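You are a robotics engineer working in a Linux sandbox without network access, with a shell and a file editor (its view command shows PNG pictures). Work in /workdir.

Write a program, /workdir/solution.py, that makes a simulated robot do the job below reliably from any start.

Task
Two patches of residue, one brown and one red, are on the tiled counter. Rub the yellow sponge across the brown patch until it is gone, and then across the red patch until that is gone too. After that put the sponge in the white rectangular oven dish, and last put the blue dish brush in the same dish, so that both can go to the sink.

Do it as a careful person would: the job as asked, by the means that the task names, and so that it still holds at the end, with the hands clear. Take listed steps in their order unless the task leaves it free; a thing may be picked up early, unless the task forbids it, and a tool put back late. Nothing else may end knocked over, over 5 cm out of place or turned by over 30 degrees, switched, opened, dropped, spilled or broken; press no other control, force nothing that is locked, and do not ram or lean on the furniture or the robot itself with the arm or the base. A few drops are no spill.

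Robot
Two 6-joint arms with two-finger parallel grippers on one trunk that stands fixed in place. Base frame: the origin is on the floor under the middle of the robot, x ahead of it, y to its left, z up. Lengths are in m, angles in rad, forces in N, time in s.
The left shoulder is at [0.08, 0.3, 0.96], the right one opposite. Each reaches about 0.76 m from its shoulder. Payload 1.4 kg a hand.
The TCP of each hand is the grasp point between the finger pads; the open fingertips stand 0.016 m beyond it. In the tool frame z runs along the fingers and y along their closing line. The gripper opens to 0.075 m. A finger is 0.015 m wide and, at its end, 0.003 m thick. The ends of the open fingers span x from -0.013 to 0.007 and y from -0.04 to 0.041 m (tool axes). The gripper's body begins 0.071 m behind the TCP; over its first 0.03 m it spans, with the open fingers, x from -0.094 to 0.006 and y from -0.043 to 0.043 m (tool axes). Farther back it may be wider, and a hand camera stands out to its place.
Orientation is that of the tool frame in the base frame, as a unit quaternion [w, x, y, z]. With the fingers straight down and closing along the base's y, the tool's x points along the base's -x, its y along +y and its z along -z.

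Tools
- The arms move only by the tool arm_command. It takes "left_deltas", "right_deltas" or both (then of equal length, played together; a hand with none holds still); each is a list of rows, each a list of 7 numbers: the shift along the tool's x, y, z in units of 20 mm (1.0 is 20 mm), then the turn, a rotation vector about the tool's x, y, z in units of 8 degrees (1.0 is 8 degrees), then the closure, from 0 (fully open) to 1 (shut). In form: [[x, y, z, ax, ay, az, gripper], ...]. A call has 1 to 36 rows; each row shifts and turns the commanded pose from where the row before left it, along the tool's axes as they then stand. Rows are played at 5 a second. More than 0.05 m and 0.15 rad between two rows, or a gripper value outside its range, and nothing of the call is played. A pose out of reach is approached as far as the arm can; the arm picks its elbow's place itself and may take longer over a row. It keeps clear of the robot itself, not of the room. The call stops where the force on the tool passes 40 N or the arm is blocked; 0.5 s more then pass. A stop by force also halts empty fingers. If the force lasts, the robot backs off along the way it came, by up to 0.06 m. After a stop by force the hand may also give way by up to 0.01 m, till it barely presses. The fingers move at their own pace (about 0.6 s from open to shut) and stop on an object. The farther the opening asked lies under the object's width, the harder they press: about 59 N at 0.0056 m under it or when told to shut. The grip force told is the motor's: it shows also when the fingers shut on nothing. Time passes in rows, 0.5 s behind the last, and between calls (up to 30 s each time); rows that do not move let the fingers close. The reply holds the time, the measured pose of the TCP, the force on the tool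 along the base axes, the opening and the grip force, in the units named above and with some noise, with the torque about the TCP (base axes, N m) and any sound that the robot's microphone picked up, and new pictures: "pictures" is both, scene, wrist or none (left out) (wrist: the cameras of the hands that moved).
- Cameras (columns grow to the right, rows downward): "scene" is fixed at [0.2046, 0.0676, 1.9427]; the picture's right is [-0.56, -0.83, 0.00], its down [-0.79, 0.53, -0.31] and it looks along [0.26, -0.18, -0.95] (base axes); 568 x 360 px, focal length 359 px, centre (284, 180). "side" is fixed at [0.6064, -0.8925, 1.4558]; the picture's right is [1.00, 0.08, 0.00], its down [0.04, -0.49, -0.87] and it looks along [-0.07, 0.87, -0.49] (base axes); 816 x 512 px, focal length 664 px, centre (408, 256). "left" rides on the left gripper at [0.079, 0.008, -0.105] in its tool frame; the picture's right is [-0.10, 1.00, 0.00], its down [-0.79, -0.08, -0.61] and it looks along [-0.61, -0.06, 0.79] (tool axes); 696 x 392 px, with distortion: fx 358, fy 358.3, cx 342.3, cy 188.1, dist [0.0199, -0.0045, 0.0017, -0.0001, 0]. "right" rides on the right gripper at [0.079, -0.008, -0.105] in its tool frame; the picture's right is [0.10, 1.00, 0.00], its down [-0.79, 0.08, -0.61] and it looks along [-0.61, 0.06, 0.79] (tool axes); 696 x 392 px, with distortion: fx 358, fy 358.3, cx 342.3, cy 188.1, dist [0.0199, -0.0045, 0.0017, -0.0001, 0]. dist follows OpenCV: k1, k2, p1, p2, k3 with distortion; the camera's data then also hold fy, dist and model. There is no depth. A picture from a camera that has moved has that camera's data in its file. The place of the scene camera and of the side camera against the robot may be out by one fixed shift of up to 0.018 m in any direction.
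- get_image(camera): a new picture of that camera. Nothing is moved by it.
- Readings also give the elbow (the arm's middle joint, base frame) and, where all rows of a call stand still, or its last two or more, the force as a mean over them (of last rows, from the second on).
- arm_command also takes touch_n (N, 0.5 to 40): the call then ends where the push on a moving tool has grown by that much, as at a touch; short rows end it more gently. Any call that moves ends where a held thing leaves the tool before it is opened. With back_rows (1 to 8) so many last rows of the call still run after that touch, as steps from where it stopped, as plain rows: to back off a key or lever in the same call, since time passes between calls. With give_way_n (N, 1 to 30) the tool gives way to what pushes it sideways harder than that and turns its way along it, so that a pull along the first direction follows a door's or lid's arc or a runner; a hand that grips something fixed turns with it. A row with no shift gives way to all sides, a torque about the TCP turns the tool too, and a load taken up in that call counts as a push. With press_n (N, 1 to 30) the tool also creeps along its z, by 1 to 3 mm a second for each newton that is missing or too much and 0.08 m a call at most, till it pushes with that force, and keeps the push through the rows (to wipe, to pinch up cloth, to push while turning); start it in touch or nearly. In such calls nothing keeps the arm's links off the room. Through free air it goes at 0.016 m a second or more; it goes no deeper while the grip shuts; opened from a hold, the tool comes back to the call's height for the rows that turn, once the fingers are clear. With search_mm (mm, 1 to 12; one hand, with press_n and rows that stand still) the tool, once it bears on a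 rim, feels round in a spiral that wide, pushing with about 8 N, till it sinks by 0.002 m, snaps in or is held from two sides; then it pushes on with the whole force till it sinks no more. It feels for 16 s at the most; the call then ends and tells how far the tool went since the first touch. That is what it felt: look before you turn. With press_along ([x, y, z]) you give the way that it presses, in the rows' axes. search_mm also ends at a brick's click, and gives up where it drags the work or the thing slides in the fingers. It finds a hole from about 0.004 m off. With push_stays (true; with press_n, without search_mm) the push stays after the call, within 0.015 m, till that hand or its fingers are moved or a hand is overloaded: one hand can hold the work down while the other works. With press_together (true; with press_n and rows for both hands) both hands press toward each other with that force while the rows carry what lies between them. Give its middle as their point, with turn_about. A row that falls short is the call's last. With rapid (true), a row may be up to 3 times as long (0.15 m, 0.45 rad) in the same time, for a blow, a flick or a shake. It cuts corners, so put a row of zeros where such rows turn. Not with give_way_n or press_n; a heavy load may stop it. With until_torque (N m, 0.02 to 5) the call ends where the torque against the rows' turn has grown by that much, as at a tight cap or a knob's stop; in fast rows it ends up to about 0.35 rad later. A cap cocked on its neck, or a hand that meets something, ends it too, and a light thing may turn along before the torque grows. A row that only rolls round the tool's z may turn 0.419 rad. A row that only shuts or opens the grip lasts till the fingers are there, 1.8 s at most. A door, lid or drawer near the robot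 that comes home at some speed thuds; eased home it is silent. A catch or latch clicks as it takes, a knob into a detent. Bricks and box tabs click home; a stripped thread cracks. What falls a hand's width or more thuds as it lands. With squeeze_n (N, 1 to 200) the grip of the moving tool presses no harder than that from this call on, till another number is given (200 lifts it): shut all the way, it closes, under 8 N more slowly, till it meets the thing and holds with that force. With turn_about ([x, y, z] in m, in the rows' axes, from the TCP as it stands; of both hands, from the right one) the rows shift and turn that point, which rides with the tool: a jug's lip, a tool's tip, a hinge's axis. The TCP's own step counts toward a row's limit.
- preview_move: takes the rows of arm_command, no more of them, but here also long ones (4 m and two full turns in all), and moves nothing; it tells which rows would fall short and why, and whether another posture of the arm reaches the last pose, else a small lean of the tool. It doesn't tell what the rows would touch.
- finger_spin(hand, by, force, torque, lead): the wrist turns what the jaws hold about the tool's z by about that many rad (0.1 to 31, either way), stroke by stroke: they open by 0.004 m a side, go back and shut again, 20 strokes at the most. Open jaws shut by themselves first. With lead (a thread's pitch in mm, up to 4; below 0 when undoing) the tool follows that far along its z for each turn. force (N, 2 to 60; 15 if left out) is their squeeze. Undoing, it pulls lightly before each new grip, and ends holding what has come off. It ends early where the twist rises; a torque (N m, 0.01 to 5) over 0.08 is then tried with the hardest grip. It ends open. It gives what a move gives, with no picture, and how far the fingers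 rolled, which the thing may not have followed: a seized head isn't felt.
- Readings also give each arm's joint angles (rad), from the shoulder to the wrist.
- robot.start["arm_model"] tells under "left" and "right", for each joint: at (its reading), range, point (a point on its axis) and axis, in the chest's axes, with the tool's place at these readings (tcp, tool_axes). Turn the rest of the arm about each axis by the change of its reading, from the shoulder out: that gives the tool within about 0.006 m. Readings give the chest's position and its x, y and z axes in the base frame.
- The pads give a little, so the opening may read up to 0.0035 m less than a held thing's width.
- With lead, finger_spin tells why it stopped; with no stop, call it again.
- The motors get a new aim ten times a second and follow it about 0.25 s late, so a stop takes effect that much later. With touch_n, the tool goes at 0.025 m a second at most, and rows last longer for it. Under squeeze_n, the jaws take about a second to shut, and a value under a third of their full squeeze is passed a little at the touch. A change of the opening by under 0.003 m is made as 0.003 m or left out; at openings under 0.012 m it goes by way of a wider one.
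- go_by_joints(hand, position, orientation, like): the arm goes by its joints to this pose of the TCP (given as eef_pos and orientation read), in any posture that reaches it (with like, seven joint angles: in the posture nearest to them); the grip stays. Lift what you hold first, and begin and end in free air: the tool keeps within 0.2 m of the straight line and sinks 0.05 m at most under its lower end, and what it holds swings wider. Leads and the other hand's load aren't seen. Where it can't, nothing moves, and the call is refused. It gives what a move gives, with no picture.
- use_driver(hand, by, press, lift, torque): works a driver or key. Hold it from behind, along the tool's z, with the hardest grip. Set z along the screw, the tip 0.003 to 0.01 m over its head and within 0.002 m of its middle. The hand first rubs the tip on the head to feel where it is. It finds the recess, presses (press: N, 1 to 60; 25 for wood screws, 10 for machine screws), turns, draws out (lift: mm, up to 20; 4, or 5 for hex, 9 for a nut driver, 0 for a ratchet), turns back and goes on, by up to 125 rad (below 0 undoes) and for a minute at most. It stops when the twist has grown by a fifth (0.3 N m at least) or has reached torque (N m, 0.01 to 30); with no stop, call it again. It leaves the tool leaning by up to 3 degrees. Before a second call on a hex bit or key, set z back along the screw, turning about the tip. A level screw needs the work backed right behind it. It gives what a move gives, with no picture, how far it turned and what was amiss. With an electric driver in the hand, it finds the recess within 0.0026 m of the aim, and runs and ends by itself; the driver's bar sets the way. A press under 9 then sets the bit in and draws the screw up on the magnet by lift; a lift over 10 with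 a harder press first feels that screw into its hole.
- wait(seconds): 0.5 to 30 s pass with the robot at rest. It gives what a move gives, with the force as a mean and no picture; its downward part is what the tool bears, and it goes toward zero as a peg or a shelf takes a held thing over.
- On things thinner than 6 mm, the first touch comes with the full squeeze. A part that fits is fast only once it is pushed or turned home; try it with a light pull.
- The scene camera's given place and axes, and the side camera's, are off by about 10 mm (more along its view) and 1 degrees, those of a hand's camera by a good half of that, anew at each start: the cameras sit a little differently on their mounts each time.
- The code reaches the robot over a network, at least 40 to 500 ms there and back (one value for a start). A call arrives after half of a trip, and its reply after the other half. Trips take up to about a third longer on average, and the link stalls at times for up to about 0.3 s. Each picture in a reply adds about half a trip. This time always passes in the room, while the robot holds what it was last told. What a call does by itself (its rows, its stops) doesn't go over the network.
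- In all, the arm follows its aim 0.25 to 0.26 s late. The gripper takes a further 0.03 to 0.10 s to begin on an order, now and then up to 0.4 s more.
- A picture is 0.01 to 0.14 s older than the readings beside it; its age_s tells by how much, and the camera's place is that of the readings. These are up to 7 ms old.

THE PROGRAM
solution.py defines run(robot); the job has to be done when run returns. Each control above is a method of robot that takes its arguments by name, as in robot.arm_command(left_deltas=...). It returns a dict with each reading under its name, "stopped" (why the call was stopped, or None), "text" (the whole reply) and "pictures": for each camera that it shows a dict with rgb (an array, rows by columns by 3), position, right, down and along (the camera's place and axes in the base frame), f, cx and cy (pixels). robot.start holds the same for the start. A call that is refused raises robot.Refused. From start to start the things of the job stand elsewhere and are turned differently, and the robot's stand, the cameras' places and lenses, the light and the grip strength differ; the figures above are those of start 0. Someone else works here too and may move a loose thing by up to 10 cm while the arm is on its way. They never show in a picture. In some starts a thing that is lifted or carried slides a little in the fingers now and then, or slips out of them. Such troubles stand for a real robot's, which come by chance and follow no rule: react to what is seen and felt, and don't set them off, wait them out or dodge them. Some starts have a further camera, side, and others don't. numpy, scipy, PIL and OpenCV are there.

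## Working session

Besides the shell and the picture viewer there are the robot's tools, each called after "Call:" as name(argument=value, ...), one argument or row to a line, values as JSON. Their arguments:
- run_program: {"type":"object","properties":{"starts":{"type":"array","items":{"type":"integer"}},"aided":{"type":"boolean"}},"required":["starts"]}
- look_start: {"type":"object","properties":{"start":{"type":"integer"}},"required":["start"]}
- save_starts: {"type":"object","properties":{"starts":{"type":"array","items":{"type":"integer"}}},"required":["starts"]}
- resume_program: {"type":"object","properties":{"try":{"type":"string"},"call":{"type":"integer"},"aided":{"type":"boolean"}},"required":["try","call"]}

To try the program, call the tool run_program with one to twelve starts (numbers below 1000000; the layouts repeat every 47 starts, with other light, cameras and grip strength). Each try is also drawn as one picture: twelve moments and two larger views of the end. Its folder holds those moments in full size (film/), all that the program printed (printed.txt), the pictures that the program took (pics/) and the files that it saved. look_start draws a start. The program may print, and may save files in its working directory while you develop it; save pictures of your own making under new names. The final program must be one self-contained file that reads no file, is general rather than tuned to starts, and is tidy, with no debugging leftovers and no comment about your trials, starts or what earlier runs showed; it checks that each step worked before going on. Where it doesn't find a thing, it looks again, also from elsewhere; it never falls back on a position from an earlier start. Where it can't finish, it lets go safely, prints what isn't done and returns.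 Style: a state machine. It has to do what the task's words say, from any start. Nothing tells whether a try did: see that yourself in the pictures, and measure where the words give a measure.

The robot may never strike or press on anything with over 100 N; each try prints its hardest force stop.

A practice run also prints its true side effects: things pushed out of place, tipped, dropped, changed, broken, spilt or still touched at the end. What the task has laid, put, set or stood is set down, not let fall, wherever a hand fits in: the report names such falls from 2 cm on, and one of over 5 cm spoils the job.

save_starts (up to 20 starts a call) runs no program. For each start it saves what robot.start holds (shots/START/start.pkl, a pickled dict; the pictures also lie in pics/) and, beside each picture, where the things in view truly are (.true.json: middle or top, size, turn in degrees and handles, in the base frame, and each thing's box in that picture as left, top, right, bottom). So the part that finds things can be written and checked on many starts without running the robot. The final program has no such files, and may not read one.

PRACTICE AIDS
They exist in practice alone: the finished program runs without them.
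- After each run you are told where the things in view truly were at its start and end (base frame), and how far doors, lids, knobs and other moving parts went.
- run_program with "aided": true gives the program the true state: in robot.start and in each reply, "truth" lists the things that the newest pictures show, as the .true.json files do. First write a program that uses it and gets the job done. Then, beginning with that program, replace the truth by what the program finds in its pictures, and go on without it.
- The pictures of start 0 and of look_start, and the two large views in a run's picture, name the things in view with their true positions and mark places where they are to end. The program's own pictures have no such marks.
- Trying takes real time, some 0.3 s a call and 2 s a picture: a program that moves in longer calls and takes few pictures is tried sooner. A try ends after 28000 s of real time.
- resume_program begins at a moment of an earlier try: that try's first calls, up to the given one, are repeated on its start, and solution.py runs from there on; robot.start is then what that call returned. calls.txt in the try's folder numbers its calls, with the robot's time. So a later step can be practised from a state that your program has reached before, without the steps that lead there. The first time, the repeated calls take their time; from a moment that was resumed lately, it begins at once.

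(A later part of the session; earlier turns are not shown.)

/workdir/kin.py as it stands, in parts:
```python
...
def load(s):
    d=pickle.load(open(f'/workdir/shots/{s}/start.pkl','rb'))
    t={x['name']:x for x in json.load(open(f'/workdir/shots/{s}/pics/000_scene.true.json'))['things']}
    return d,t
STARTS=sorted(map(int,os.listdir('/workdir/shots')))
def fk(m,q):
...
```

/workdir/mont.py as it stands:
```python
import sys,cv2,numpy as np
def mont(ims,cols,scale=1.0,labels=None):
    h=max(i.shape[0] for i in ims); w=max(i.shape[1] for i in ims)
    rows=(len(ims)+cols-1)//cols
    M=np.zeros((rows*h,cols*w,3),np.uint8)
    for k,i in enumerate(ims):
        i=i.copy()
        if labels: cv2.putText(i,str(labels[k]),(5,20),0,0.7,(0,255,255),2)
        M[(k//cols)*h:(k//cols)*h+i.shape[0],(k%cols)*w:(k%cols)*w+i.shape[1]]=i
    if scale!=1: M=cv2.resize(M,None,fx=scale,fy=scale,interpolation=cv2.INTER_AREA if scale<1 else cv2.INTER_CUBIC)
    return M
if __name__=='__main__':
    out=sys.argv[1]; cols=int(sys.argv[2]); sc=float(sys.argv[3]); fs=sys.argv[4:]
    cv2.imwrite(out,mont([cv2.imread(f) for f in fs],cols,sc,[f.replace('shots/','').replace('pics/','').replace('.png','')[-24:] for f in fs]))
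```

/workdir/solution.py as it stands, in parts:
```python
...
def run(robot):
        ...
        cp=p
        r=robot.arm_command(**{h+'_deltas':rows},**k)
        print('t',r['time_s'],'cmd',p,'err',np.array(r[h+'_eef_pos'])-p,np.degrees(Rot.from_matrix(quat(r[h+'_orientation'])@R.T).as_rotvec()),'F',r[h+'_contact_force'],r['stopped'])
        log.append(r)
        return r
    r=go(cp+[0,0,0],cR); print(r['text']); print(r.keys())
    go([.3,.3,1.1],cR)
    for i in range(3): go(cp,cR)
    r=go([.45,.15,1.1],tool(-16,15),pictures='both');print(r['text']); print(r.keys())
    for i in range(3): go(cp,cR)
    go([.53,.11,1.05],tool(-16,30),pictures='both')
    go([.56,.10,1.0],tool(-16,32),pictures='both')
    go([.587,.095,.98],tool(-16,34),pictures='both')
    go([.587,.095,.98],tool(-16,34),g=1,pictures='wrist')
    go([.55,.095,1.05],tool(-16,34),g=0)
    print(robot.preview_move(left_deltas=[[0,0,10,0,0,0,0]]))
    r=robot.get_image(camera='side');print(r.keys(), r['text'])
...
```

View /workdir/v/a.png

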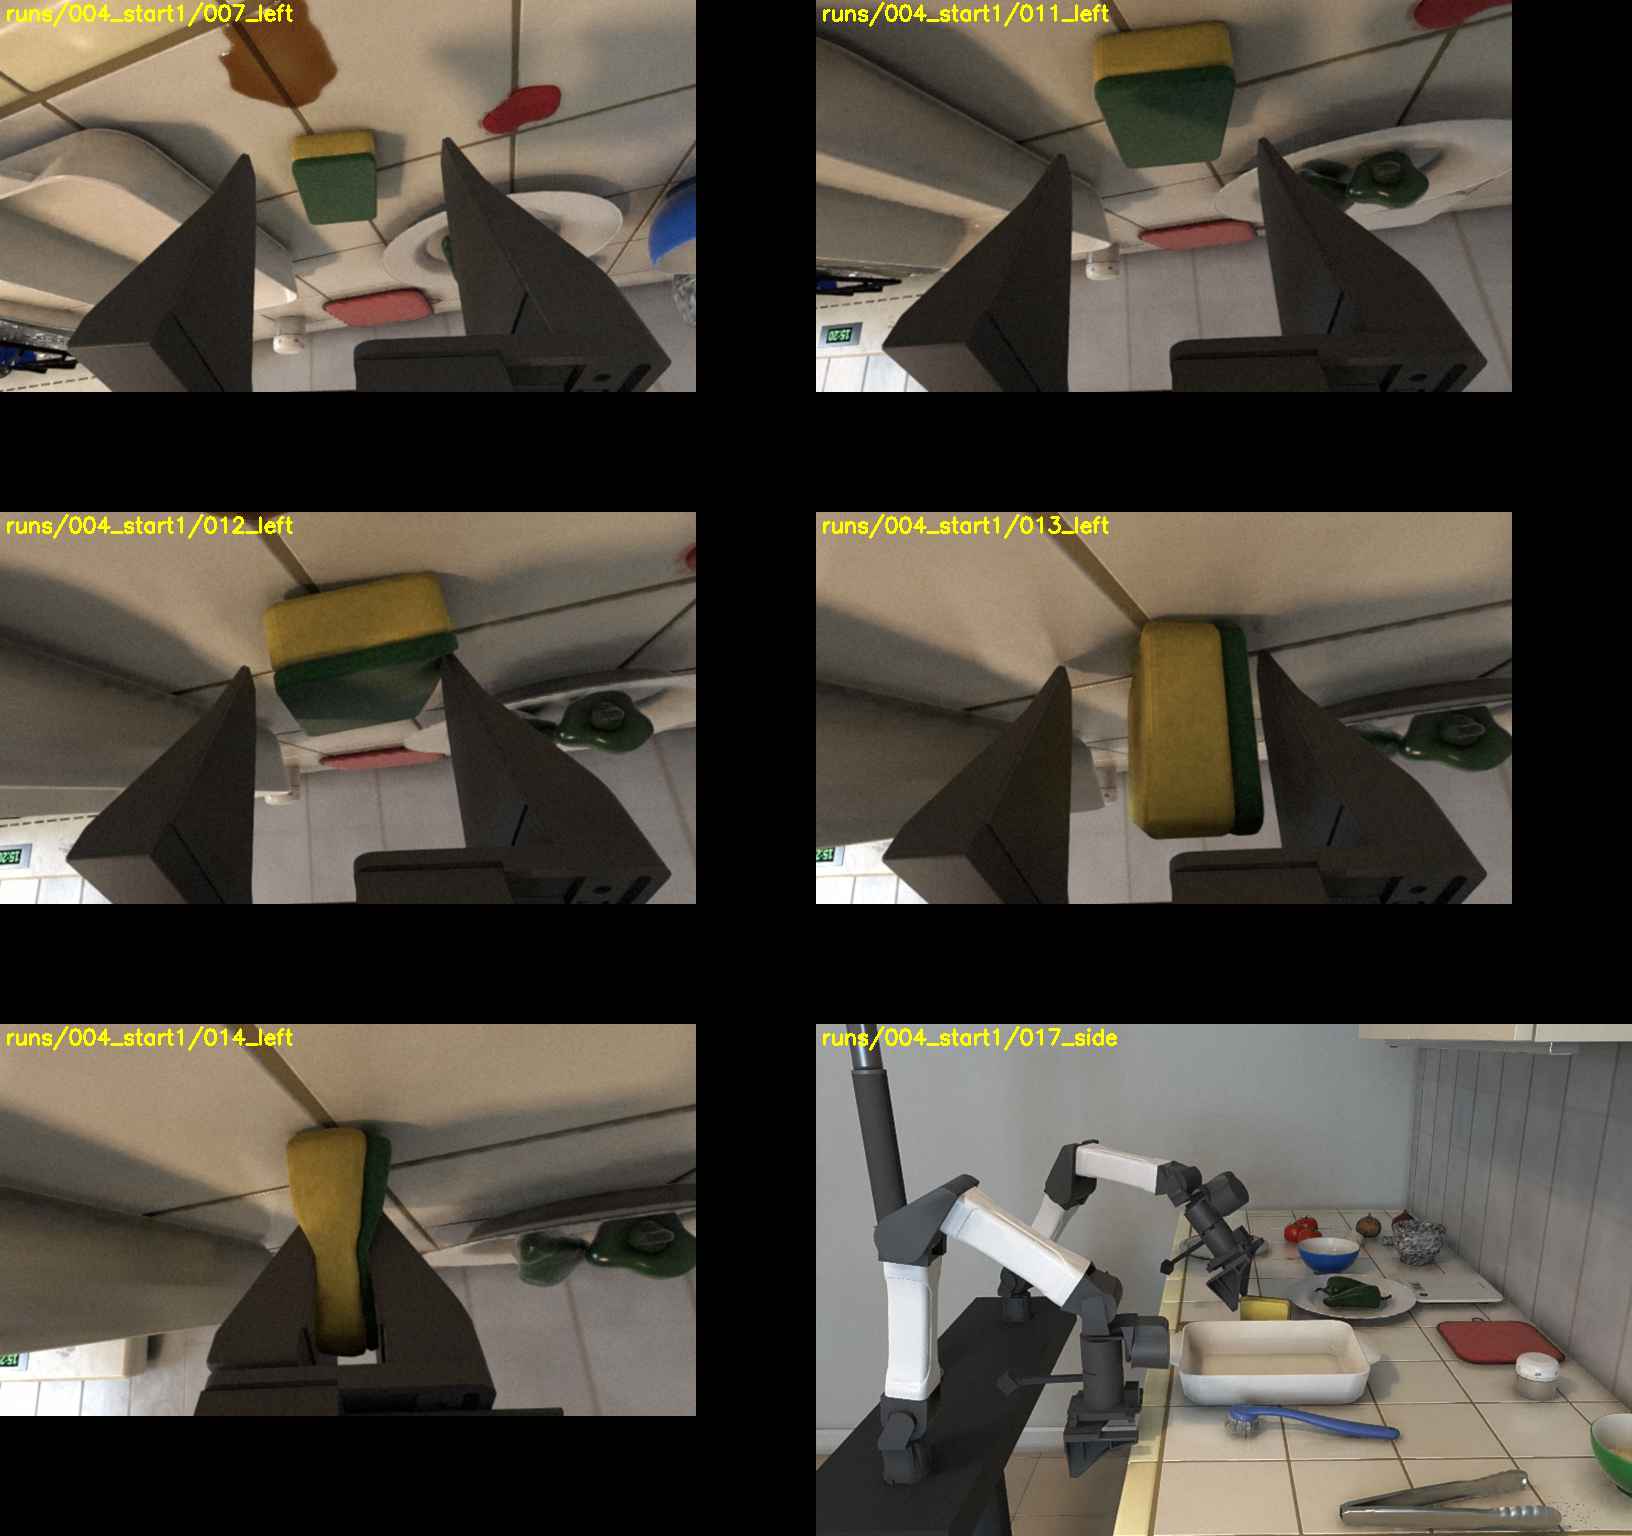

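```bash
cd /workdir; cat > t3.py <<'E'
from kin import *
import cv2
from mont import mont
def proj(p,X):
    v=X-p['position']; z=v@p['along']; return p['cx']+p['f']*(v@p['right'])/z,p['cy']+p['f']*(v@p['down'])/z
def ortho(p,z=.912,res=.0015,x=(.3,1.05),y=(-.65,.6)):
    xs=np.arange(x[1],x[0],-res);ys=np.arange(y[1],y[0],-res)
    X=np.stack(np.broadcast_arrays(xs[:,None],ys[None,:],z),-1)
    u,v=proj(p,X)
    return cv2.remap(p['rgb'][:,:,::-1],u.astype('f4'),v.astype('f4'),cv2.INTER_CUBIC)
ims=[]
for s in (1,8,16,13):
    d,t=load(s);o=ortho(d['pictures']['scene'])
    for x in np.arange(.3,1.05,.1): cv2.putText(o,'%.1f'%x,(0,int((1.05-x)/.0015)),0,.4,(0,0,255));cv2.line(o,(0,int((1.05-x)/.0015)),(15,int((1.05-x)/.0015)),(0,0,255))
    for y in np.arange(-.6,.6,.1): cv2.putText(o,'%.1f'%y,(int((.6-y)/.0015),490),0,.4,(0,0,255));cv2.line(o,(int((.6-y)/.0015),485),(int((.6-y)/.0015),500),(0,0,255))
    ims.append(o)
cv2.imwrite('v/a.png',mont(ims,2))
E
python3 t3.py
```

```text
(no output)
```

View /workdir/v/a.png

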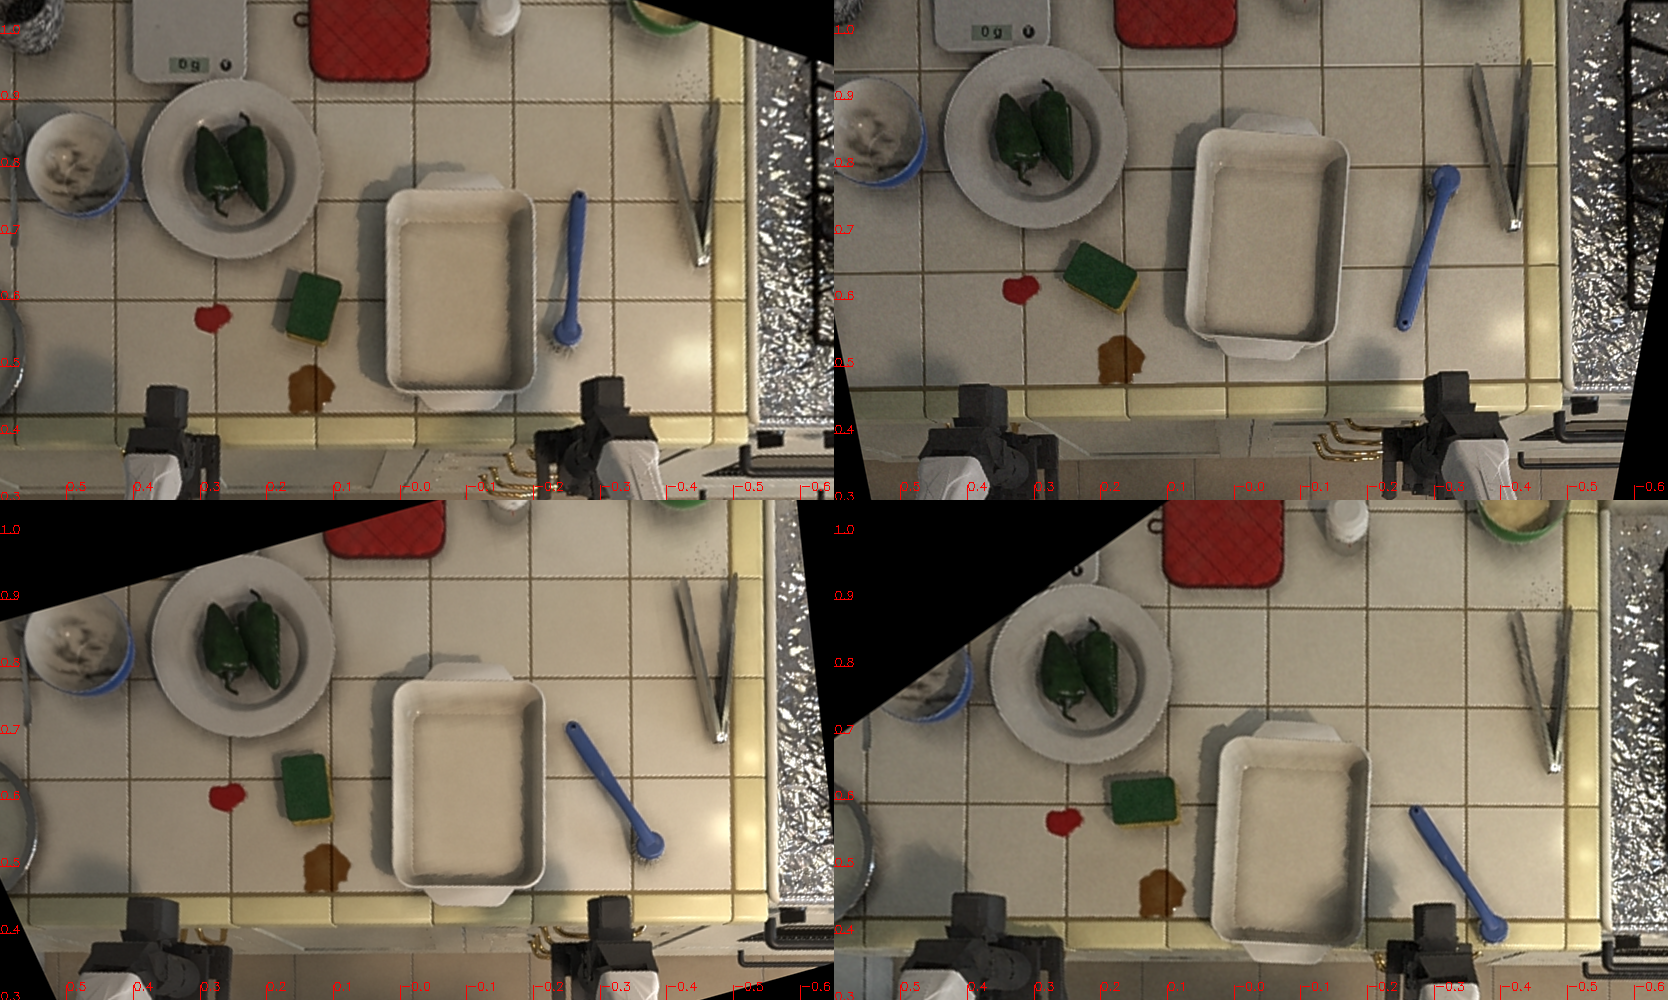

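```bash
cd /workdir; python3 - <<'E'
from kin import *
np.set_printoptions(precision=3,suppress=True,linewidth=200)
def quat(q): return Rot.from_quat([q[1],q[2],q[3],q[0]]).as_matrix()
keys=set()
for s in STARTS:
    d,t=load(s)
    for c,p in d['pictures'].items(): keys.add((c,tuple(sorted(p)),p.get('model'),p['rgb'].shape))
    if s%4: continue
    o=[]
    for h in('left','right'):
        p=d['pictures'][h];R=quat(d[h+'_orientation'])
        o+= [R.T@(p['position']-d[h+'_eef_pos']),R.T@p['along'],p['f'],p['cx'],p['cy'],p['dist'][:2]]
    print(s,*o)
for k in keys: print(k)
E
python3 mont.py v/a.png 4 0.6 shots/{2,3,4,5,6,7,8,10,11,14,26,44}/pics/000_left.png shots/{6,14,44,46}/pics/000_right.png
```

```text
0 [ 0.079  0.007 -0.104] [-0.611 -0.058  0.789] 358.0 342.3 188.1 [ 0.02  -0.004] [ 0.079 -0.008 -0.105] [-0.61   0.061  0.79 ] 358.0 342.3 188.1 [ 0.02  -0.004]
4 [ 0.079  0.007 -0.105] [-0.609 -0.061  0.791] 358.0 342.3 188.1 [ 0.02  -0.004] [ 0.079 -0.009 -0.105] [-0.608  0.06   0.792] 358.0 342.3 188.1 [ 0.02  -0.004]
8 [ 0.079  0.008 -0.105] [-0.61  -0.061  0.79 ] 358.0 342.3 188.1 [ 0.02  -0.004] [ 0.079 -0.008 -0.105] [-0.61   0.059  0.79 ] 358.0 342.3 188.1 [ 0.02  -0.004]
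12 [ 0.079  0.008 -0.105] [-0.607 -0.059  0.792] 358.0 342.3 188.1 [ 0.02  -0.004] [ 0.079 -0.007 -0.105] [-0.606  0.06   0.793] 358.0 342.3 188.1 [ 0.02  -0.004]
16 [ 0.078  0.008 -0.105] [-0.607 -0.06   0.792] 358.0 342.3 188.1 [ 0.02  -0.004] [ 0.078 -0.008 -0.105] [-0.608  0.06   0.792] 358.0 342.3 188.1 [ 0.02  -0.004]
20 [ 0.079  0.008 -0.105] [-0.609 -0.06   0.791] 358.0 342.3 188.1 [ 0.02  -0.004] [ 0.08  -0.007 -0.105] [-0.61  0.06  0.79] 358.0 342.3 188.1 [ 0.02  -0.004]
24 [ 0.079  0.009 -0.104] [-0.61 -0.06  0.79] 358.0 342.3 188.1 [ 0.02  -0.004] [ 0.079 -0.007 -0.105] [-0.61   0.062  0.79 ] 358.0 342.3 188.1 [ 0.02  -0.004]
28 [ 0.079  0.007 -0.105] [-0.608 -0.06   0.792] 358.0 342.3 188.1 [ 0.02  -0.004] [ 0.079 -0.009 -0.105] [-0.607  0.061  0.792] 358.0 342.3 188.1 [ 0.02  -0.004]
32 [ 0.079  0.007 -0.104] [-0.61  -0.059  0.79 ] 358.0 342.3 188.1 [ 0.02  -0.004] [ 0.079 -0.008 -0.105] [-0.609  0.06   0.791] 358.0 342.3 188.1 [ 0.02  -0.004]
36 [ 0.079  0.007 -0.105] [-0.608 -0.06   0.792] 358.0 342.3 188.1 [ 0.02  -0.004] [ 0.079 -0.008 -0.105] [-0.61   0.059  0.791] 358.0 342.3 188.1 [ 0.02  -0.004]
40 [ 0.08   0.008 -0.104] [-0.609 -0.059  0.791] 358.0 342.3 188.1 [ 0.02  -0.004] [ 0.08  -0.008 -0.105] [-0.61   0.058  0.791] 358.0 342.3 188.1 [ 0.02  -0.004]
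44 [ 0.079  0.007 -0.105] [-0.61  -0.059  0.79 ] 358.0 342.3 188.1 [ 0.02  -0.004] [ 0.079 -0.009 -0.105] [-0.608  0.061  0.791] 358.0 342.3 188.1 [ 0.02  -0.004]
48 [ 0.079  0.008 -0.105] [-0.609 -0.061  0.791] 358.0 342.3 188.1 [ 0.02  -0.004] [ 0.079 -0.007 -0.105] [-0.608  0.06   0.792] 358.0 342.3 188.1 [ 0.02  -0.004]
100 [ 0.079  0.008 -0.104] [-0.61  -0.059  0.79 ] 358.0 342.3 188.1 [ 0.02  -0.004] [ 0.078 -0.007 -0.105] [-0.609  0.059  0.791] 358.0 342.3 188.1 [ 0.02  -0.004]
108 [ 0.08   0.008 -0.105] [-0.609 -0.06   0.791] 358.0 342.3 188.1 [ 0.02  -0.004] [ 0.079 -0.007 -0.105] [-0.609  0.059  0.791] 358.0 342.3 188.1 [ 0.02  -0.004]
4004 [ 0.08   0.008 -0.104] [-0.608 -0.059  0.791] 358.0 342.3 188.1 [ 0.02  -0.004] [ 0.08  -0.007 -0.105] [-0.609  0.06   0.791] 358.0 342.3 188.1 [ 0.02  -0.004]
('left', ('age_s', 'along', 'cx', 'cy', 'dist', 'down', 'f', 'fy', 'model', 'position', 'rgb', 'right'), 'radial', (392, 696, 3))
('right', ('age_s', 'along', 'cx', 'cy', 'dist', 'down', 'f', 'fy', 'model', 'position', 'rgb', 'right'), 'radial', (392, 696, 3))
('scene', ('age_s', 'along', 'cx', 'cy', 'down', 'f', 'position', 'rgb', 'right'), None, (360, 568, 3))
('side', ('age_s', 'along', 'cx', 'cy', 'down', 'f', 'position', 'rgb', 'right'), None, (512, 816, 3))
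```

View /workdir/v/a.png

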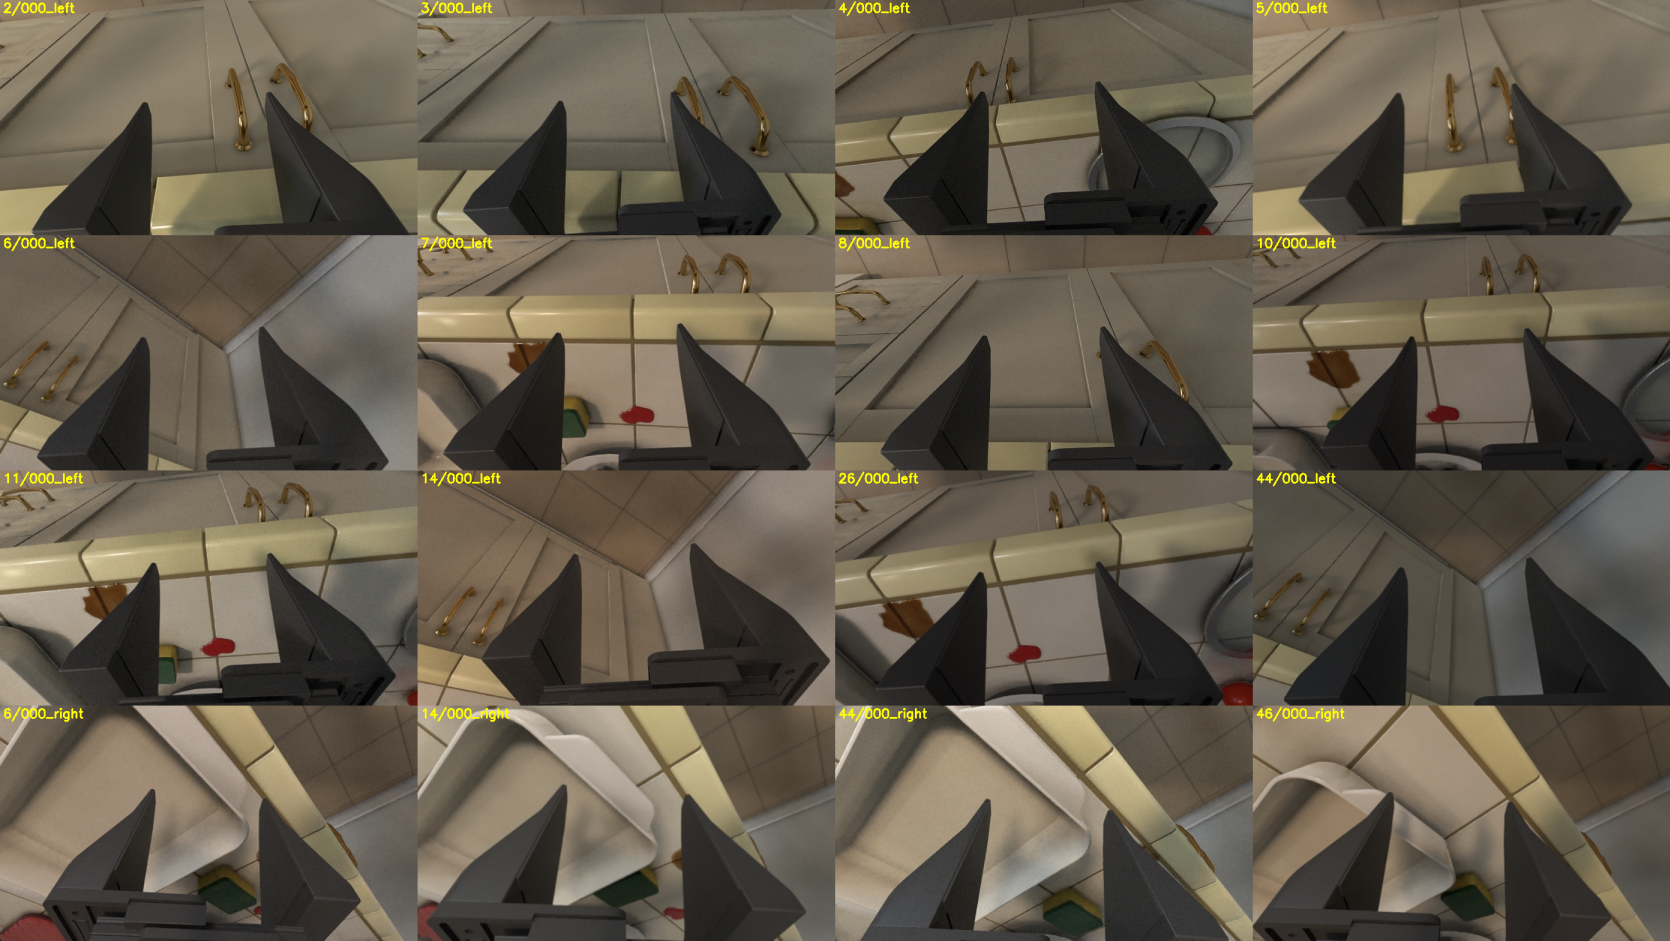

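```bash
mkdir -p /workdir/src; cd /workdir; cat > src/a_view.py <<'E'
# --------------------------------------------------------------------------
# Geometry and cameras
#
# Everything is planned in the counter frame: z = 0 is the tiled top, x = 0 the
# grout line behind the front trim, and x runs from there to the wall.
# --------------------------------------------------------------------------

UP = np.array([0.0, 0.0, 1.0])


def turn(rotvec):
    return Rotation.from_rotvec(rotvec).as_matrix()


def turn_of(matrix):
    return Rotation.from_matrix(matrix).as_rotvec()


def heading(angle):
    return np.array([np.cos(angle), np.sin(angle), 0.0])


def wrap(angle, period=2 * np.pi):
    return (angle + period / 2) % period - period / 2


class Pose:
    """A place and a set of axes (the columns of R); both may be batches."""

    def __init__(self, p, R):
        self.p, self.R = np.asarray(p, float), np.asarray(R, float)

    def __matmul__(self, other):
        return Pose(self.p + (self.R @ other.p[..., None])[..., 0], self.R @ other.R)

    def __getitem__(self, index):
        return Pose(self.p[index], self.R[index])

    def inverse(self):
        back = np.swapaxes(self.R, -1, -2)
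        return Pose(-(back @ self.p[..., None])[..., 0], back)

    def apply(self, points):
        return self.p[..., None, :] + np.asarray(points) @ np.swapaxes(self.R, -1, -2)

    def shifted(self, shift):
        return Pose(self.p + shift, self.R)


class View:
    """An undistorted picture with its camera's pose."""

    def __init__(self, picture):
        self.f = picture["f"]
        self.centre = np.array([picture["cx"], picture["cy"]]) - 0.5
        self.rgb = np.ascontiguousarray(picture["rgb"], dtype=np.uint8)
        if "dist" in picture:
            lens = np.array([[self.f, 0, self.centre[0]], [0, picture["fy"], self.centre[1]], [0, 0, 1]])
            ideal = np.array([[self.f, 0, self.centre[0]], [0, self.f, self.centre[1]], [0, 0, 1]])
            maps = cv2.initUndistortRectifyMap(lens, np.array(picture["dist"], float), None, ideal,
                                               self.rgb.shape[1::-1], cv2.CV_32FC1)
            self.rgb = cv2.remap(self.rgb, *maps, cv2.INTER_LINEAR, borderMode=cv2.BORDER_REPLICATE)
        axes = np.column_stack([picture["right"], picture["down"], picture["along"]])
        self.given = Pose(picture["position"], Rotation.from_matrix(axes).as_matrix())
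        self.pose = self.given
        self.usable = np.ones(self.rgb.shape[:2], bool)

    def project(self, points):
        local = (np.asarray(points) - self.pose.p) @ self.pose.R
        return self.centre + self.f * local[..., :2] / np.maximum(local[..., 2:], 1e-4)

    def rays(self, pixels):
        flat = (np.asarray(pixels) - self.centre) / self.f
        return np.concatenate([flat, np.ones_like(flat[..., :1])], -1)

    def on_level(self, pixels, height):
        rays = self.rays(pixels) @ self.pose.R.T
        return self.pose.p + rays * ((height - self.pose.p[2]) / np.minimum(rays[..., 2], -1e-3))[..., None]

    def sample(self, image, points, outside=0):
        """Values of a picture-sized array where the points (rows x columns x 3) show."""
        pixels = np.clip(self.project(points), -1e4, 1e4).astype(np.float32)
        return cv2.remap(image, pixels[..., 0], pixels[..., 1], cv2.INTER_LINEAR, borderValue=outside)

    def sees(self, points):
        return self.sample(self.usable.astype(np.float32), points) > 0.99


def level_grid(middle, half, step, height=0.0):
    """Points of a level square; rows run along x and columns along y."""
    span = np.arange(-half, half + step / 2, step)
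    return np.stack(np.broadcast_arrays(middle[0] + span[:, None], middle[1] + span[None, :], height), -1)


# --------------------------------------------------------------------------
# Finding a camera's true pose from the grout lines
# --------------------------------------------------------------------------

def grout_points(view, grid):
    """Thin dark lines on a level grid: their points, normals (x, y) and contrast."""
    step = grid[1, 0, 0] - grid[0, 0, 0]
    grey = np.log(view.rgb.astype(np.float32).mean(2) + 6)
    flat = cv2.GaussianBlur(view.sample(grey, grid), (0, 0), 0.0016 / step)
    wide = cv2.GaussianBlur(flat, (0, 0), 0.0016 / step)
    dx, dy = np.gradient(wide)
    (dxx, dxy), dyy = np.gradient(dx), np.gradient(dy, axis=1)
    smooth = lambda a: cv2.GaussianBlur(a, (0, 0), 0.002 / step)
    angle = 0.5 * np.arctan2(2 * smooth(dxy), smooth(dxx - dyy))
    nx, ny = np.cos(angle), np.sin(angle)
    rows, cols = np.indices(flat.shape, np.float32)
    beside = lambda d: cv2.remap(flat, cols + np.float32(d) * ny, rows + np.float32(d) * nx, cv2.INTER_LINEAR)
    before, after = beside(-1), beside(1)
    left, right = beside(-0.007 / step), beside(0.007 / step)
    contrast = np.minimum(left, right) - flat
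    size = 2 * int(0.01 / step) + 1
    seen = cv2.erode(view.sees(grid).astype(np.uint8), np.ones((size, size), np.uint8)) > 0
    keep = seen & (flat < before) & (flat <= after) & (contrast > 0.06) & (abs(left - right) < 0.3)
    offset = 0.5 * (before - after)[keep] / (before + after - 2 * flat)[keep]
    normals = np.column_stack([nx[keep], ny[keep]])
    points = grid[keep]
    points[:, :2] += normals * (offset * step)[:, None]
    return points, normals, contrast[keep]


def nearest_line(value, family):
    """The nearest grout line of constant x (family 0) or constant y (family 1)."""
    across = FRONT_ROW + TILE * np.maximum(np.round((value - FRONT_ROW) / TILE), 0)
    across = np.where(value < FRONT_ROW / 2, 0.0, across)
    return np.where(family == 0, across, TILE * np.round(value / TILE))


def fit_to_grout(view, grid, pivot, spread, tries):
    """Move view.pose, turning about the pivot, until its grout lines lie on the tiling.

    spread holds the expected error (three shifts, three turns). Returns the
    covariance that is left, or None if too little of the tiling shows.
    """
    points, normals, _ = grout_points(view, grid)
    keep = (abs(normals).max(1) > 0.93) & (points[:, 0] > -0.04)
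    pick = np.flatnonzero(keep)[::max(1, keep.sum() // 700)]
    if len(pick) < 60:
        return None
    family = abs(normals[pick]).argmax(1)
    rays = points[pick] - view.pose.p
    rays /= np.linalg.norm(rays, axis=1)[:, None]
    lever, index = view.pose.p - pivot, np.arange(len(pick))

    def misses(change):
        """For each of some pose changes, how far each point is off its line, in pixels."""
        R = turn(change[:, 3:])
        eye = pivot + change[:, :3] + R @ lever
        turned = rays @ np.swapaxes(R, 1, 2)
        reach = eye[:, 2:] / np.maximum(-turned[..., 2], 0.02)
        along = reach * turned[:, index, family]
        value = eye[:, family] + along
        footprint = reach / view.f * np.hypot(1, along / eye[:, 2:])
        return (value - nearest_line(value, family)) / np.hypot(footprint, 0.0005)

    def merit(change, width):
        return np.exp(-0.5 * (misses(change) / width) ** 2).sum(1) - 2 * ((change / spread) ** 2).sum(1)

    def settle(change):
        for width in (14, 10, 7, 5, 3.5, 2.5, 2, 1.5, 1.2, 1.2):
            trial = misses(change + np.vstack([np.zeros(6), 1e-5 * np.eye(6)]))
            slope = np.clip((trial[1:] - trial[0]).T / 1e-5, -3000, 3000)
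            weight = 0.2 / width ** 2 / (1 + (trial[0] / width) ** 2) ** 2
            normal = slope.T @ (slope * weight[:, None]) + np.diag(spread ** -2.0)
            change = change - np.linalg.solve(normal, slope.T @ (weight * trial[0]) + change / spread ** 2)
        return change, np.linalg.inv(normal)

    guesses = np.random.default_rng(0).normal(size=(60 * tries, 6)) * spread
    guesses = np.vstack([np.zeros(6), guesses[np.argsort(-merit(guesses, 10))[:tries - 1]]])
    change, covariance = max((settle(g) for g in guesses), key=lambda found: merit(found[0][None], 1.5)[0])
    on_line = abs(misses(change[None])[0]) < 2
    if on_line.mean() < 0.3 or min((on_line & (family == k)).sum() for k in (0, 1)) < 15:
        return None
    R = turn(change[3:])
    view.pose = Pose(pivot + change[:3] + R @ lever, R @ view.pose.R)
    return covariance


def find_counter(view):
    """The base frame's pose in the counter frame, from the scene picture, or None."""
    view.pose = view.given.shifted(-COUNTER_HEIGHT * UP)
    below = view.on_level(view.centre, 0.0)
    points, normals, contrast = grout_points(view, level_grid(below, 0.8, 0.002))
    weight = np.clip(contrast - 0.08, 0, 0.2)
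    colour = cv2.GaussianBlur(view.rgb.astype(np.float32), (0, 0), 0.7)
    yellow = np.log((colour[..., 0] + colour[..., 1] + 10) / (2 * colour[..., 2] + 10))

    def beat(angle):
        across = abs(normals @ heading(angle)[:2]) > 0.97
        return (weight[across] * np.exp(2j * np.pi * (points[across] @ heading(angle)) / TILE)).sum()

    angles = np.radians(np.arange(0, 90, 0.5))
    square = angles[np.argmax([abs(beat(a)) * abs(beat(a + np.pi / 2)) for a in angles])]
    best = (0.0, None)
    for angle in square + np.pi / 2 * np.arange(4):
        inward, along = heading(angle), heading(angle + np.pi / 2)
        first = np.angle(beat(angle)) / (2 * np.pi) * TILE - FRONT_ROW
        side = np.angle(beat(angle + np.pi / 2)) / (2 * np.pi) * TILE
        side += TILE * np.round((below @ along - side) / TILE)
        for front in first + TILE * np.arange(3, 6):
            frame = Pose(front * inward + side * along, turn(angle * UP))
            strips = np.stack(np.broadcast_arrays(np.array([[-0.022], [0.03]]), np.arange(-0.6, 0.6, 0.01), 0.0), -1)
            strips = frame.p + strips @ frame.R.T
            tone = view.sample(yellow, strips)
            trim = np.clip(tone[0] - tone[1], -0.15, 0.15)[view.sees(strips).all(0)].sum()
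            if trim > best[0]:
                best = (trim, frame)
    if best[1] is None:
        return None
    base = best[1].shifted(COUNTER_HEIGHT * UP).inverse()
    view.pose = base @ view.given
    middle = view.on_level(view.centre, 0.0)
    grid = level_grid([0.3, middle[1]], 0.6, 0.002)[140:-140]
    if fit_to_grout(view, grid, middle, np.array([0.012] * 3 + [0.02] * 3), 4) is None:
        return None
    return base
E
cat > src/0_head.py <<'E'
import cv2
import numpy as np
from scipy.spatial.transform import Rotation

COUNTER_HEIGHT = 0.912
TILE = 0.15
FRONT_ROW = 0.172


E
cat > build.sh <<'E'
cd /workdir; cat src/[0-9a-z]_*.py > main.py
E
sh build.sh
cat > t4.py <<'E'
from kin import load,STARTS
from main import *
import time
from mont import mont
np.set_printoptions(precision=3,suppress=True,linewidth=200)
ims=[];S=[];allp=[]
for s in STARTS:
    d,t=load(s);v=View(d['pictures']['scene']);t0=time.time();b=find_counter(v)
    if b is None: print(s,'none');continue
    c=(b@v.given)
    bi=b.inverse()
    print(s,bi.p,round(np.degrees(np.arctan2(bi.R[1,0],bi.R[0,0])),1),v.pose.p-c.p,np.degrees(turn_of(v.pose.R@c.R.T)),round(time.time()-t0,2)) if s%3==0 or not(0.35<bi.p[0]<.5) else 0
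    S.append((v.pose.p-c.p)[2])
    p,n,k=grout_points(v,level_grid([.3,0],.7,.002));allp.append(p[(abs(n[:,0])>.97)&(k>.1),0])
print(np.mean(S),np.std(S))
a=np.concatenate(allp)
for x in (0,.172,.322,.472,.622): print(x,np.median(a[abs(a-x)<.008]))
E
python3 t4.py
```

```text
0 [ 0.358 -0.08   0.912] 0.0 [-0.011 -0.018  0.013] [ 0.761  0.024 -0.277] 0.23
3 [ 0.429 -0.037  0.912] 1.5 [-0.013 -0.017  0.003] [ 0.618 -0.291  0.033] 0.16
6 [ 0.353 -0.302  0.912] -45.5 [-0.013  0.007 -0.01 ] [-0.164 -0.399 -0.447] 0.14
9 [ 0.43  -0.066  0.912] 0.5 [ 0.004  0.006 -0.005] [-0.41   0.162  0.134] 0.17
12 [ 0.434 -0.06   0.912] -1.0 [-0.001  0.005 -0.008] [-0.588 -0.02  -0.245] 0.14
15 [ 0.427 -0.118  0.912] 0.5 [-0.01  -0.004 -0.024] [ 0.219 -0.6    0.189] 0.16
18 [ 0.373 -0.04   0.912] -0.5 [ 0.012  0.009 -0.023] [-0.003  0.286 -0.414] 0.15
21 [ 0.425 -0.01   0.912] -0.5 [-0.018  0.007 -0.003] [-0.458 -0.632  0.121] 0.16
24 [ 0.426 -0.133  0.912] 0.5 [-0.013 -0.018 -0.016] [ 0.611 -0.229  0.601] 0.14
25 [ 0.501 -0.008  0.912] 1.0 [ 0.017 -0.012 -0.005] [0.453 0.779 0.565] 0.14
27 [ 0.418 -0.049  0.912] -1.0 [-0.015  0.003 -0.012] [-0.196 -0.754 -0.407] 0.16
30 [ 0.479 -0.006  0.912] 1.0 [-0.001 -0.005 -0.   ] [ 0.22   0.328 -0.173] 0.18
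33 [ 0.439 -0.07   0.912] 0.0 [ 0.011 -0.021 -0.002] [0.93  0.607 0.221] 0.15
36 [ 0.402 -0.067  0.912] -0.5 [-0.014 -0.013 -0.006] [ 0.777 -0.397 -0.361] 0.18
39 [ 0.384 -0.058  0.912] -0.5 [-0.029  0.007 -0.004] [-0.563 -1.163 -0.129] 0.18
42 [ 0.414 -0.032  0.912] 0.0 [ 0.036 -0.006 -0.006] [-0.009  1.365  0.333] 0.17
45 [ 0.51  -0.011  0.912] 0.5 [ 0.014 -0.004 -0.02 ] [-0.475  0.704 -0.232] 0.17
46 [ 0.287 -0.362  0.912] -44.5 [-0.022 -0.006 -0.005] [ 0.228 -0.539 -0.126] 0.2
48 [ 0.424 -0.078  0.912] -0.5 [-0.011 -0.001 -0.01 ] [ 0.342 -0.148 -0.418] 0.19
61 [ 0.235 -0.372  0.912] -45.5 [-0.034  0.015 -0.009] [-0.305 -0.992 -0.886] 0.17
100 [ 0.343 -0.326  0.912] -43.5 [-0.01  -0.015 -0.018] [ 0.544 -0.211  0.213] 0.15
108 [ 0.382 -0.323  0.912] -45.5 [-0.009 -0.01  -0.006] [ 0.305 -0.014 -0.116] 0.17
3003 [ 0.388 -0.001  0.912] -0.5 [-0.008  0.017 -0.013] [-0.807 -0.339 -0.571] 0.16
6006 [ 0.434 -0.118  0.912] 0.5 [ 0.001 -0.02  -0.015] [0.638 0.112 0.552] 0.16
-0.010445300575330881 0.010256366991377372
0 -0.0002516569307660912
0.172 0.17226414467274803
0.322 0.3220993165979156
0.472 0.4719228630416883
0.622 0.6218868650127539
```

```bash
cd /workdir; cat > src/c_arm.py <<'E'
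# --------------------------------------------------------------------------
# The arms
# --------------------------------------------------------------------------

def hand_axes(yaw, lean, roll=0.0):
    """Tool axes: fingers down, leaning toward the yaw, then rolled about that heading."""
    angles = np.stack(np.broadcast_arrays(yaw, roll, np.pi - np.asarray(lean)), -1)
    return Rotation.from_euler("ZXY", angles.reshape(-1, 3)).as_matrix().reshape(angles.shape + (3,))


def line(start, end, step=0.02):
    """Evenly spaced poses after start, up to end."""
    twist = turn_of(start.R.T @ end.R)
    count = int(max(1, np.ceil(np.linalg.norm(end.p - start.p) / step), np.ceil(np.linalg.norm(twist) / 0.1)))
    part = np.arange(1, count + 1)[:, None] / count
    return Pose(start.p + part * (end.p - start.p), start.R @ turn(part * twist))


def chain(*paths):
    return Pose(np.concatenate([a.p.reshape(-1, 3) for a in paths]),
                np.concatenate([a.R.reshape(-1, 3, 3) for a in paths]))


class Arm:
    """One arm: its kinematics, its motion, and where its hand truly is."""

    def __init__(self, robot, side):
        self.robot, self.side = robot, side
        self.sign = 1 if side == "left" else -1
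        self.shoulder = np.array([0.06, 0.3 * self.sign, 0.96])
        self.base = Pose(-COUNTER_HEIGHT * UP, np.eye(3))
        self.error = Pose(np.zeros(3), np.eye(3))
        self.take(robot.start)
        self.aim = self.read
        self.closure = 0.0
        self.nominal_mount = self.read.inverse() @ View(robot.start["pictures"][side]).given
        self.mount = self.nominal_mount

    def take(self, reply):
        w, x, y, z = reply[self.side + "_orientation"]
        self.read = Pose(reply[self.side + "_eef_pos"], Rotation.from_quat([x, y, z, w]).as_matrix())
        self.opening = reply[self.side + "_opening"]
        self.grip_force = reply[self.side + "_finger_force"]
        self.force = self.base.R @ reply[self.side + "_contact_force"]

    # The error maps what the motors read to the true pose in the counter frame.

    def as_true(self, pose):
        pose = self.base @ pose
        return Pose(pose.p + self.error.p, self.error.R @ pose.R)

    def as_read(self, pose):
        return self.base.inverse() @ Pose(pose.p - self.error.p, self.error.R.T @ pose.R)

    @property
    def pose(self):
        return self.as_true(self.read)

    def joints(self, pose):
        """Joint angles for true poses, and the room (rad) left to the nearest limit."""
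        pose = self.as_read(pose)
        wrist = pose.p - pose.R @ WRIST_TO_TCP - self.shoulder
        swing = np.arctan2(wrist[..., 1], wrist[..., 0])
        local = turn(-swing.reshape(-1, 1) * UP).reshape(pose.R.shape) @ pose.R
        x, z = local[..., 0], local[..., 2]
        lean = np.arctan2(z[..., 0], -z[..., 2])
        out = np.hypot(wrist[..., 0], wrist[..., 1]) - SHOULDER_OFFSET - WRIST_LINK * np.sin(lean)
        up = wrist[..., 2] + WRIST_LINK * np.cos(lean)
        cosine = (out ** 2 + up ** 2 - UPPER_ARM ** 2 - FOREARM ** 2) / (2 * UPPER_ARM * FOREARM)
        bend = np.arccos(np.clip(cosine, -1, 1))
        upper = np.arctan2(out, up) - np.arctan2(FOREARM * np.sin(bend), UPPER_ARM + FOREARM * np.cos(bend))
        plain = -np.stack([np.cos(lean), 0 * lean, np.sin(lean)], -1)
        roll = np.arctan2((np.cross(plain, x) * z).sum(-1), (plain * x).sum(-1))
        angles = np.stack([swing, upper, bend, lean + upper + bend, np.arcsin(np.clip(z[..., 1], -1, 1)), roll], -1)
        return angles, np.minimum(angles - JOINT_LOW, JOINT_HIGH - angles).min(-1)

    def poses(self, angles):
        """The true poses for rows of joint angles."""
        swing, upper, bend, pitch, side, roll = angles.T
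        lean = pitch - upper - bend
        lengths, slopes = np.array([UPPER_ARM, FOREARM, WRIST_LINK]), np.array([upper, upper + bend, np.pi - lean])
        out = SHOULDER_OFFSET + lengths @ np.sin(slopes)
        wrist = self.shoulder + np.column_stack([out * np.cos(swing), out * np.sin(swing), lengths @ np.cos(slopes)])
        R = hand_axes(swing, lean) @ Rotation.from_euler("XZ", np.column_stack([-side, roll])).as_matrix()
        return self.as_true(Pose(wrist + R @ WRIST_TO_TCP, R))

    def arc(self, start, end, step=0.03):
        """Poses from start to end along a straight line in joint space."""
        first, last = self.joints(start)[0], self.joints(end)[0]
        fine = self.poses(np.linspace(first, last, 121))
        effort = np.maximum(np.linalg.norm(np.diff(fine.p, axis=0), axis=1) / step,
                            np.linalg.norm(turn_of(np.swapaxes(fine.R[:-1], 1, 2) @ fine.R[1:]), axis=1) / 0.11)
        done = np.concatenate([[0], np.cumsum(effort + 1e-9)])
        part = np.interp(np.linspace(0, done[-1], int(done[-1]) + 2)[1:], done, np.linspace(0, 1, 121))
        return self.poses(first + part[:, None] * (last - first))

    def play(self, aims, **options):
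        """Command the hand through poses in motor terms. True if all were played."""
        for first in range(0, len(aims.p), 36):
            rows = []
            for k in range(first, min(first + 36, len(aims.p))):
                step = self.aim.inverse() @ aims[k]
                rows.append([*(step.p / 0.02), *(np.degrees(turn_of(step.R)) / 8), self.closure])
                self.aim = aims[k]
            reply = self.robot.arm_command(**{self.side + "_deltas": np.round(rows, 5).tolist()}, **options)
            self.take(reply)
            if reply["stopped"] or "out of reach" in reply["text"]:
                self.aim = self.read
                return False
        return True

    def follow(self, path, **options):
        aims = self.as_read(path)
        return self.play(chain(line(self.aim, aims[0], 0.035), aims[1:]), **options)

    def move(self, pose, step=0.02, **options):
        return self.play(line(self.aim, self.as_read(pose), step), **options)

    def settle(self, pose, within=0.0015):
        """Move to a pose and take out what the soft joints leave over."""
        done = self.move(pose, 0.012)
        for _ in range(4):
            want = self.as_read(pose)
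            miss, twist = want.p - self.read.p, turn_of(want.R @ self.read.R.T)
            if not done or (np.linalg.norm(miss) < within and np.linalg.norm(twist) < 0.02):
                break
            done = self.play(line(self.aim, Pose(self.aim.p + miss, turn(twist) @ self.aim.R), 0.012))
        return done

    def grip(self, opening, **options):
        self.closure = float(np.clip(1 - opening / FULL_OPENING, 0, 1))
        return self.play(chain(self.aim, self.aim, self.aim), **options)
E
cat >> src/0_head.py <<'E'
FULL_OPENING = 0.075
SHOULDER_OFFSET, UPPER_ARM, FOREARM, WRIST_LINK = 0.02, 0.264, 0.2522, 0.074
WRIST_TO_TCP = np.array([0.044, 0.0, 0.1663])
JOINT_LOW = np.array([-2.5, -1.5, 0.27, 1.366, -1.5, -2.05])
JOINT_HIGH = np.array([2.5, 2.0, 2.8, 4.4, 1.5, 2.05])


E
sh build.sh
cat > dev.py <<'E'
import pickle,numpy as np
np.set_printoptions(precision=4,suppress=True,linewidth=220)
class Logged:
    def __init__(s,robot):
        s.r=robot;s.start=robot.start;s.Refused=robot.Refused;s.log=[('start',{},robot.start)];s.last=robot.start
    def __getattr__(s,n):
        f=getattr(s.r,n)
        def g(**k):
            r=f(**k);s.log.append((n,k,r));s.last=r
            if r.get('stopped'): print('   [call %d stopped: %s]'%(len(s.log)-1,r['stopped']))
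            for l in r['text'].split('\n'):
                if 'out of reach' in l or 'sound' in l or 'heard' in l: print('   [call %d: %s]'%(len(s.log)-1,l))
            return r
        return g
    def save(s): pickle.dump(s.log,open('log.pkl','wb'))
    def truth(s,name):
        for n,k,r in reversed(s.log):
            for t in r.get('truth',[]):
                if t['name']==name: return t
E
cat > solution.py <<'E'
import sys; sys.path.insert(0,'/workdir')
from main import *
from dev import *
def run(robot):
    robot=Logged(robot)
    try: go(robot)
    finally: robot.save()
def go(robot):
    arms={h:Arm(robot,h) for h in('left','right')}
    d=np.radians
    C={n:np.array(robot.truth(n)['centre']) for n in('sponge','oven dish','dish brush')}
    def look(a,p,yaw,lean,roll=0):
        P=Pose(p,hand_axes(d(yaw),d(lean),d(roll)))
        if a.joints(P)[1]<0: print('unreach',p,yaw,lean);return
        a.follow(a.arc(a.as_true(a.aim),P))
        e0=a.pose.p-P.p
        a.settle(P)
        print(a.side,p,yaw,lean,e0*1000,(a.pose.p-P.p)*1000,len(robot.log))
        robot.get_image(camera=a.side)
    for a in arms.values():
        P=a.pose
        if P.p[2]<0.1: a.move(Pose([P.p[0],P.p[1],.11],P.R),.03)
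    a=arms['left']
    for p,yaw,lean in [((.42,.2,.12),-15,5),((.45,.12,.12),-20,15),((.5,.12,.12),-20,30),((.55,.1,.11),-20,40),((.5,.25,.11),0,35),((.48,.12,.10),-70,30),((.48,.12,.10),40,20),((.46,.12,.10),85,0),((.5,-.03,.14),-35,38),((.4,.2,.12),-15,30)]:
        look(a,np.array(p),yaw,lean)
    look(a,np.array([.25,.45,.13]),30,10)
    a=arms['right']
    for p,yaw,lean in [((.42,-.3,.12),0,5),((.48,-.33,.12),0,15),((.52,-.33,.11),0,30),((.48,-.3,.11),-60,10),((.48,-.3,.11),60,10),((.45,-.14,.15),20,20),((.48,-.14,.15),0,25),((.55,-.14,.14),10,40)]:
        look(a,np.array(p),yaw,lean)
E
python3 - <<'E'
import sys
from kin import *
from main import *
class Rb: start=load(0)[0]
for h in('left','right'):
    a=Arm(Rb,h);rng=np.random.default_rng(0)
    q=np.array([0,0.3,0,1.2,1.0,np.pi/2,0])+rng.uniform(-.4,.4,7);q[2]=0
    p,R,_=fk(Rb.start['arm_model'][h],q);P=a.as_true(Pose(p,R));j,m=a.joints(P);Q=a.poses(j[None])[0]
    print(q,j,m,Q.p-P.p,turn_of(Q.R.T@P.R),a.joints(a.pose))
E
```

```text
[0.10956935 0.11582937 0.         0.81322211 1.25061619 1.90100079
 0.08530862] [-0.10978489  0.11607366  0.57282954  1.65069457  0.33042372 -0.08543527] 0.2846945749299592 [ 1.50213568e-06  8.05356110e-09 -1.98386416e-07] [-3.51558592e-06  3.22386762e-06  3.44482774e-05] (array([0.00484546, 0.08452175, 1.28384608, 1.37242606, 0.01198028,
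       0.00486977]), np.float64(0.006426061025648799))
[0.10956935 0.11582937 0.         0.81322211 1.25061619 1.90100079
 0.08530862] [ 0.10978843  0.11634383  0.57212313  1.65025544 -0.33035292  0.0854006 ] 0.28425544272907066 [-5.17274013e-06  2.63531970e-07  4.73238380e-06] [-1.59321480e-05 -2.81649444e-05  5.28973707e-06] (array([-0.63212662,  0.0242568 ,  1.34500064,  1.3723479 , -0.00764512,
       -0.62613846]), np.float64(0.00634790345033398))
```

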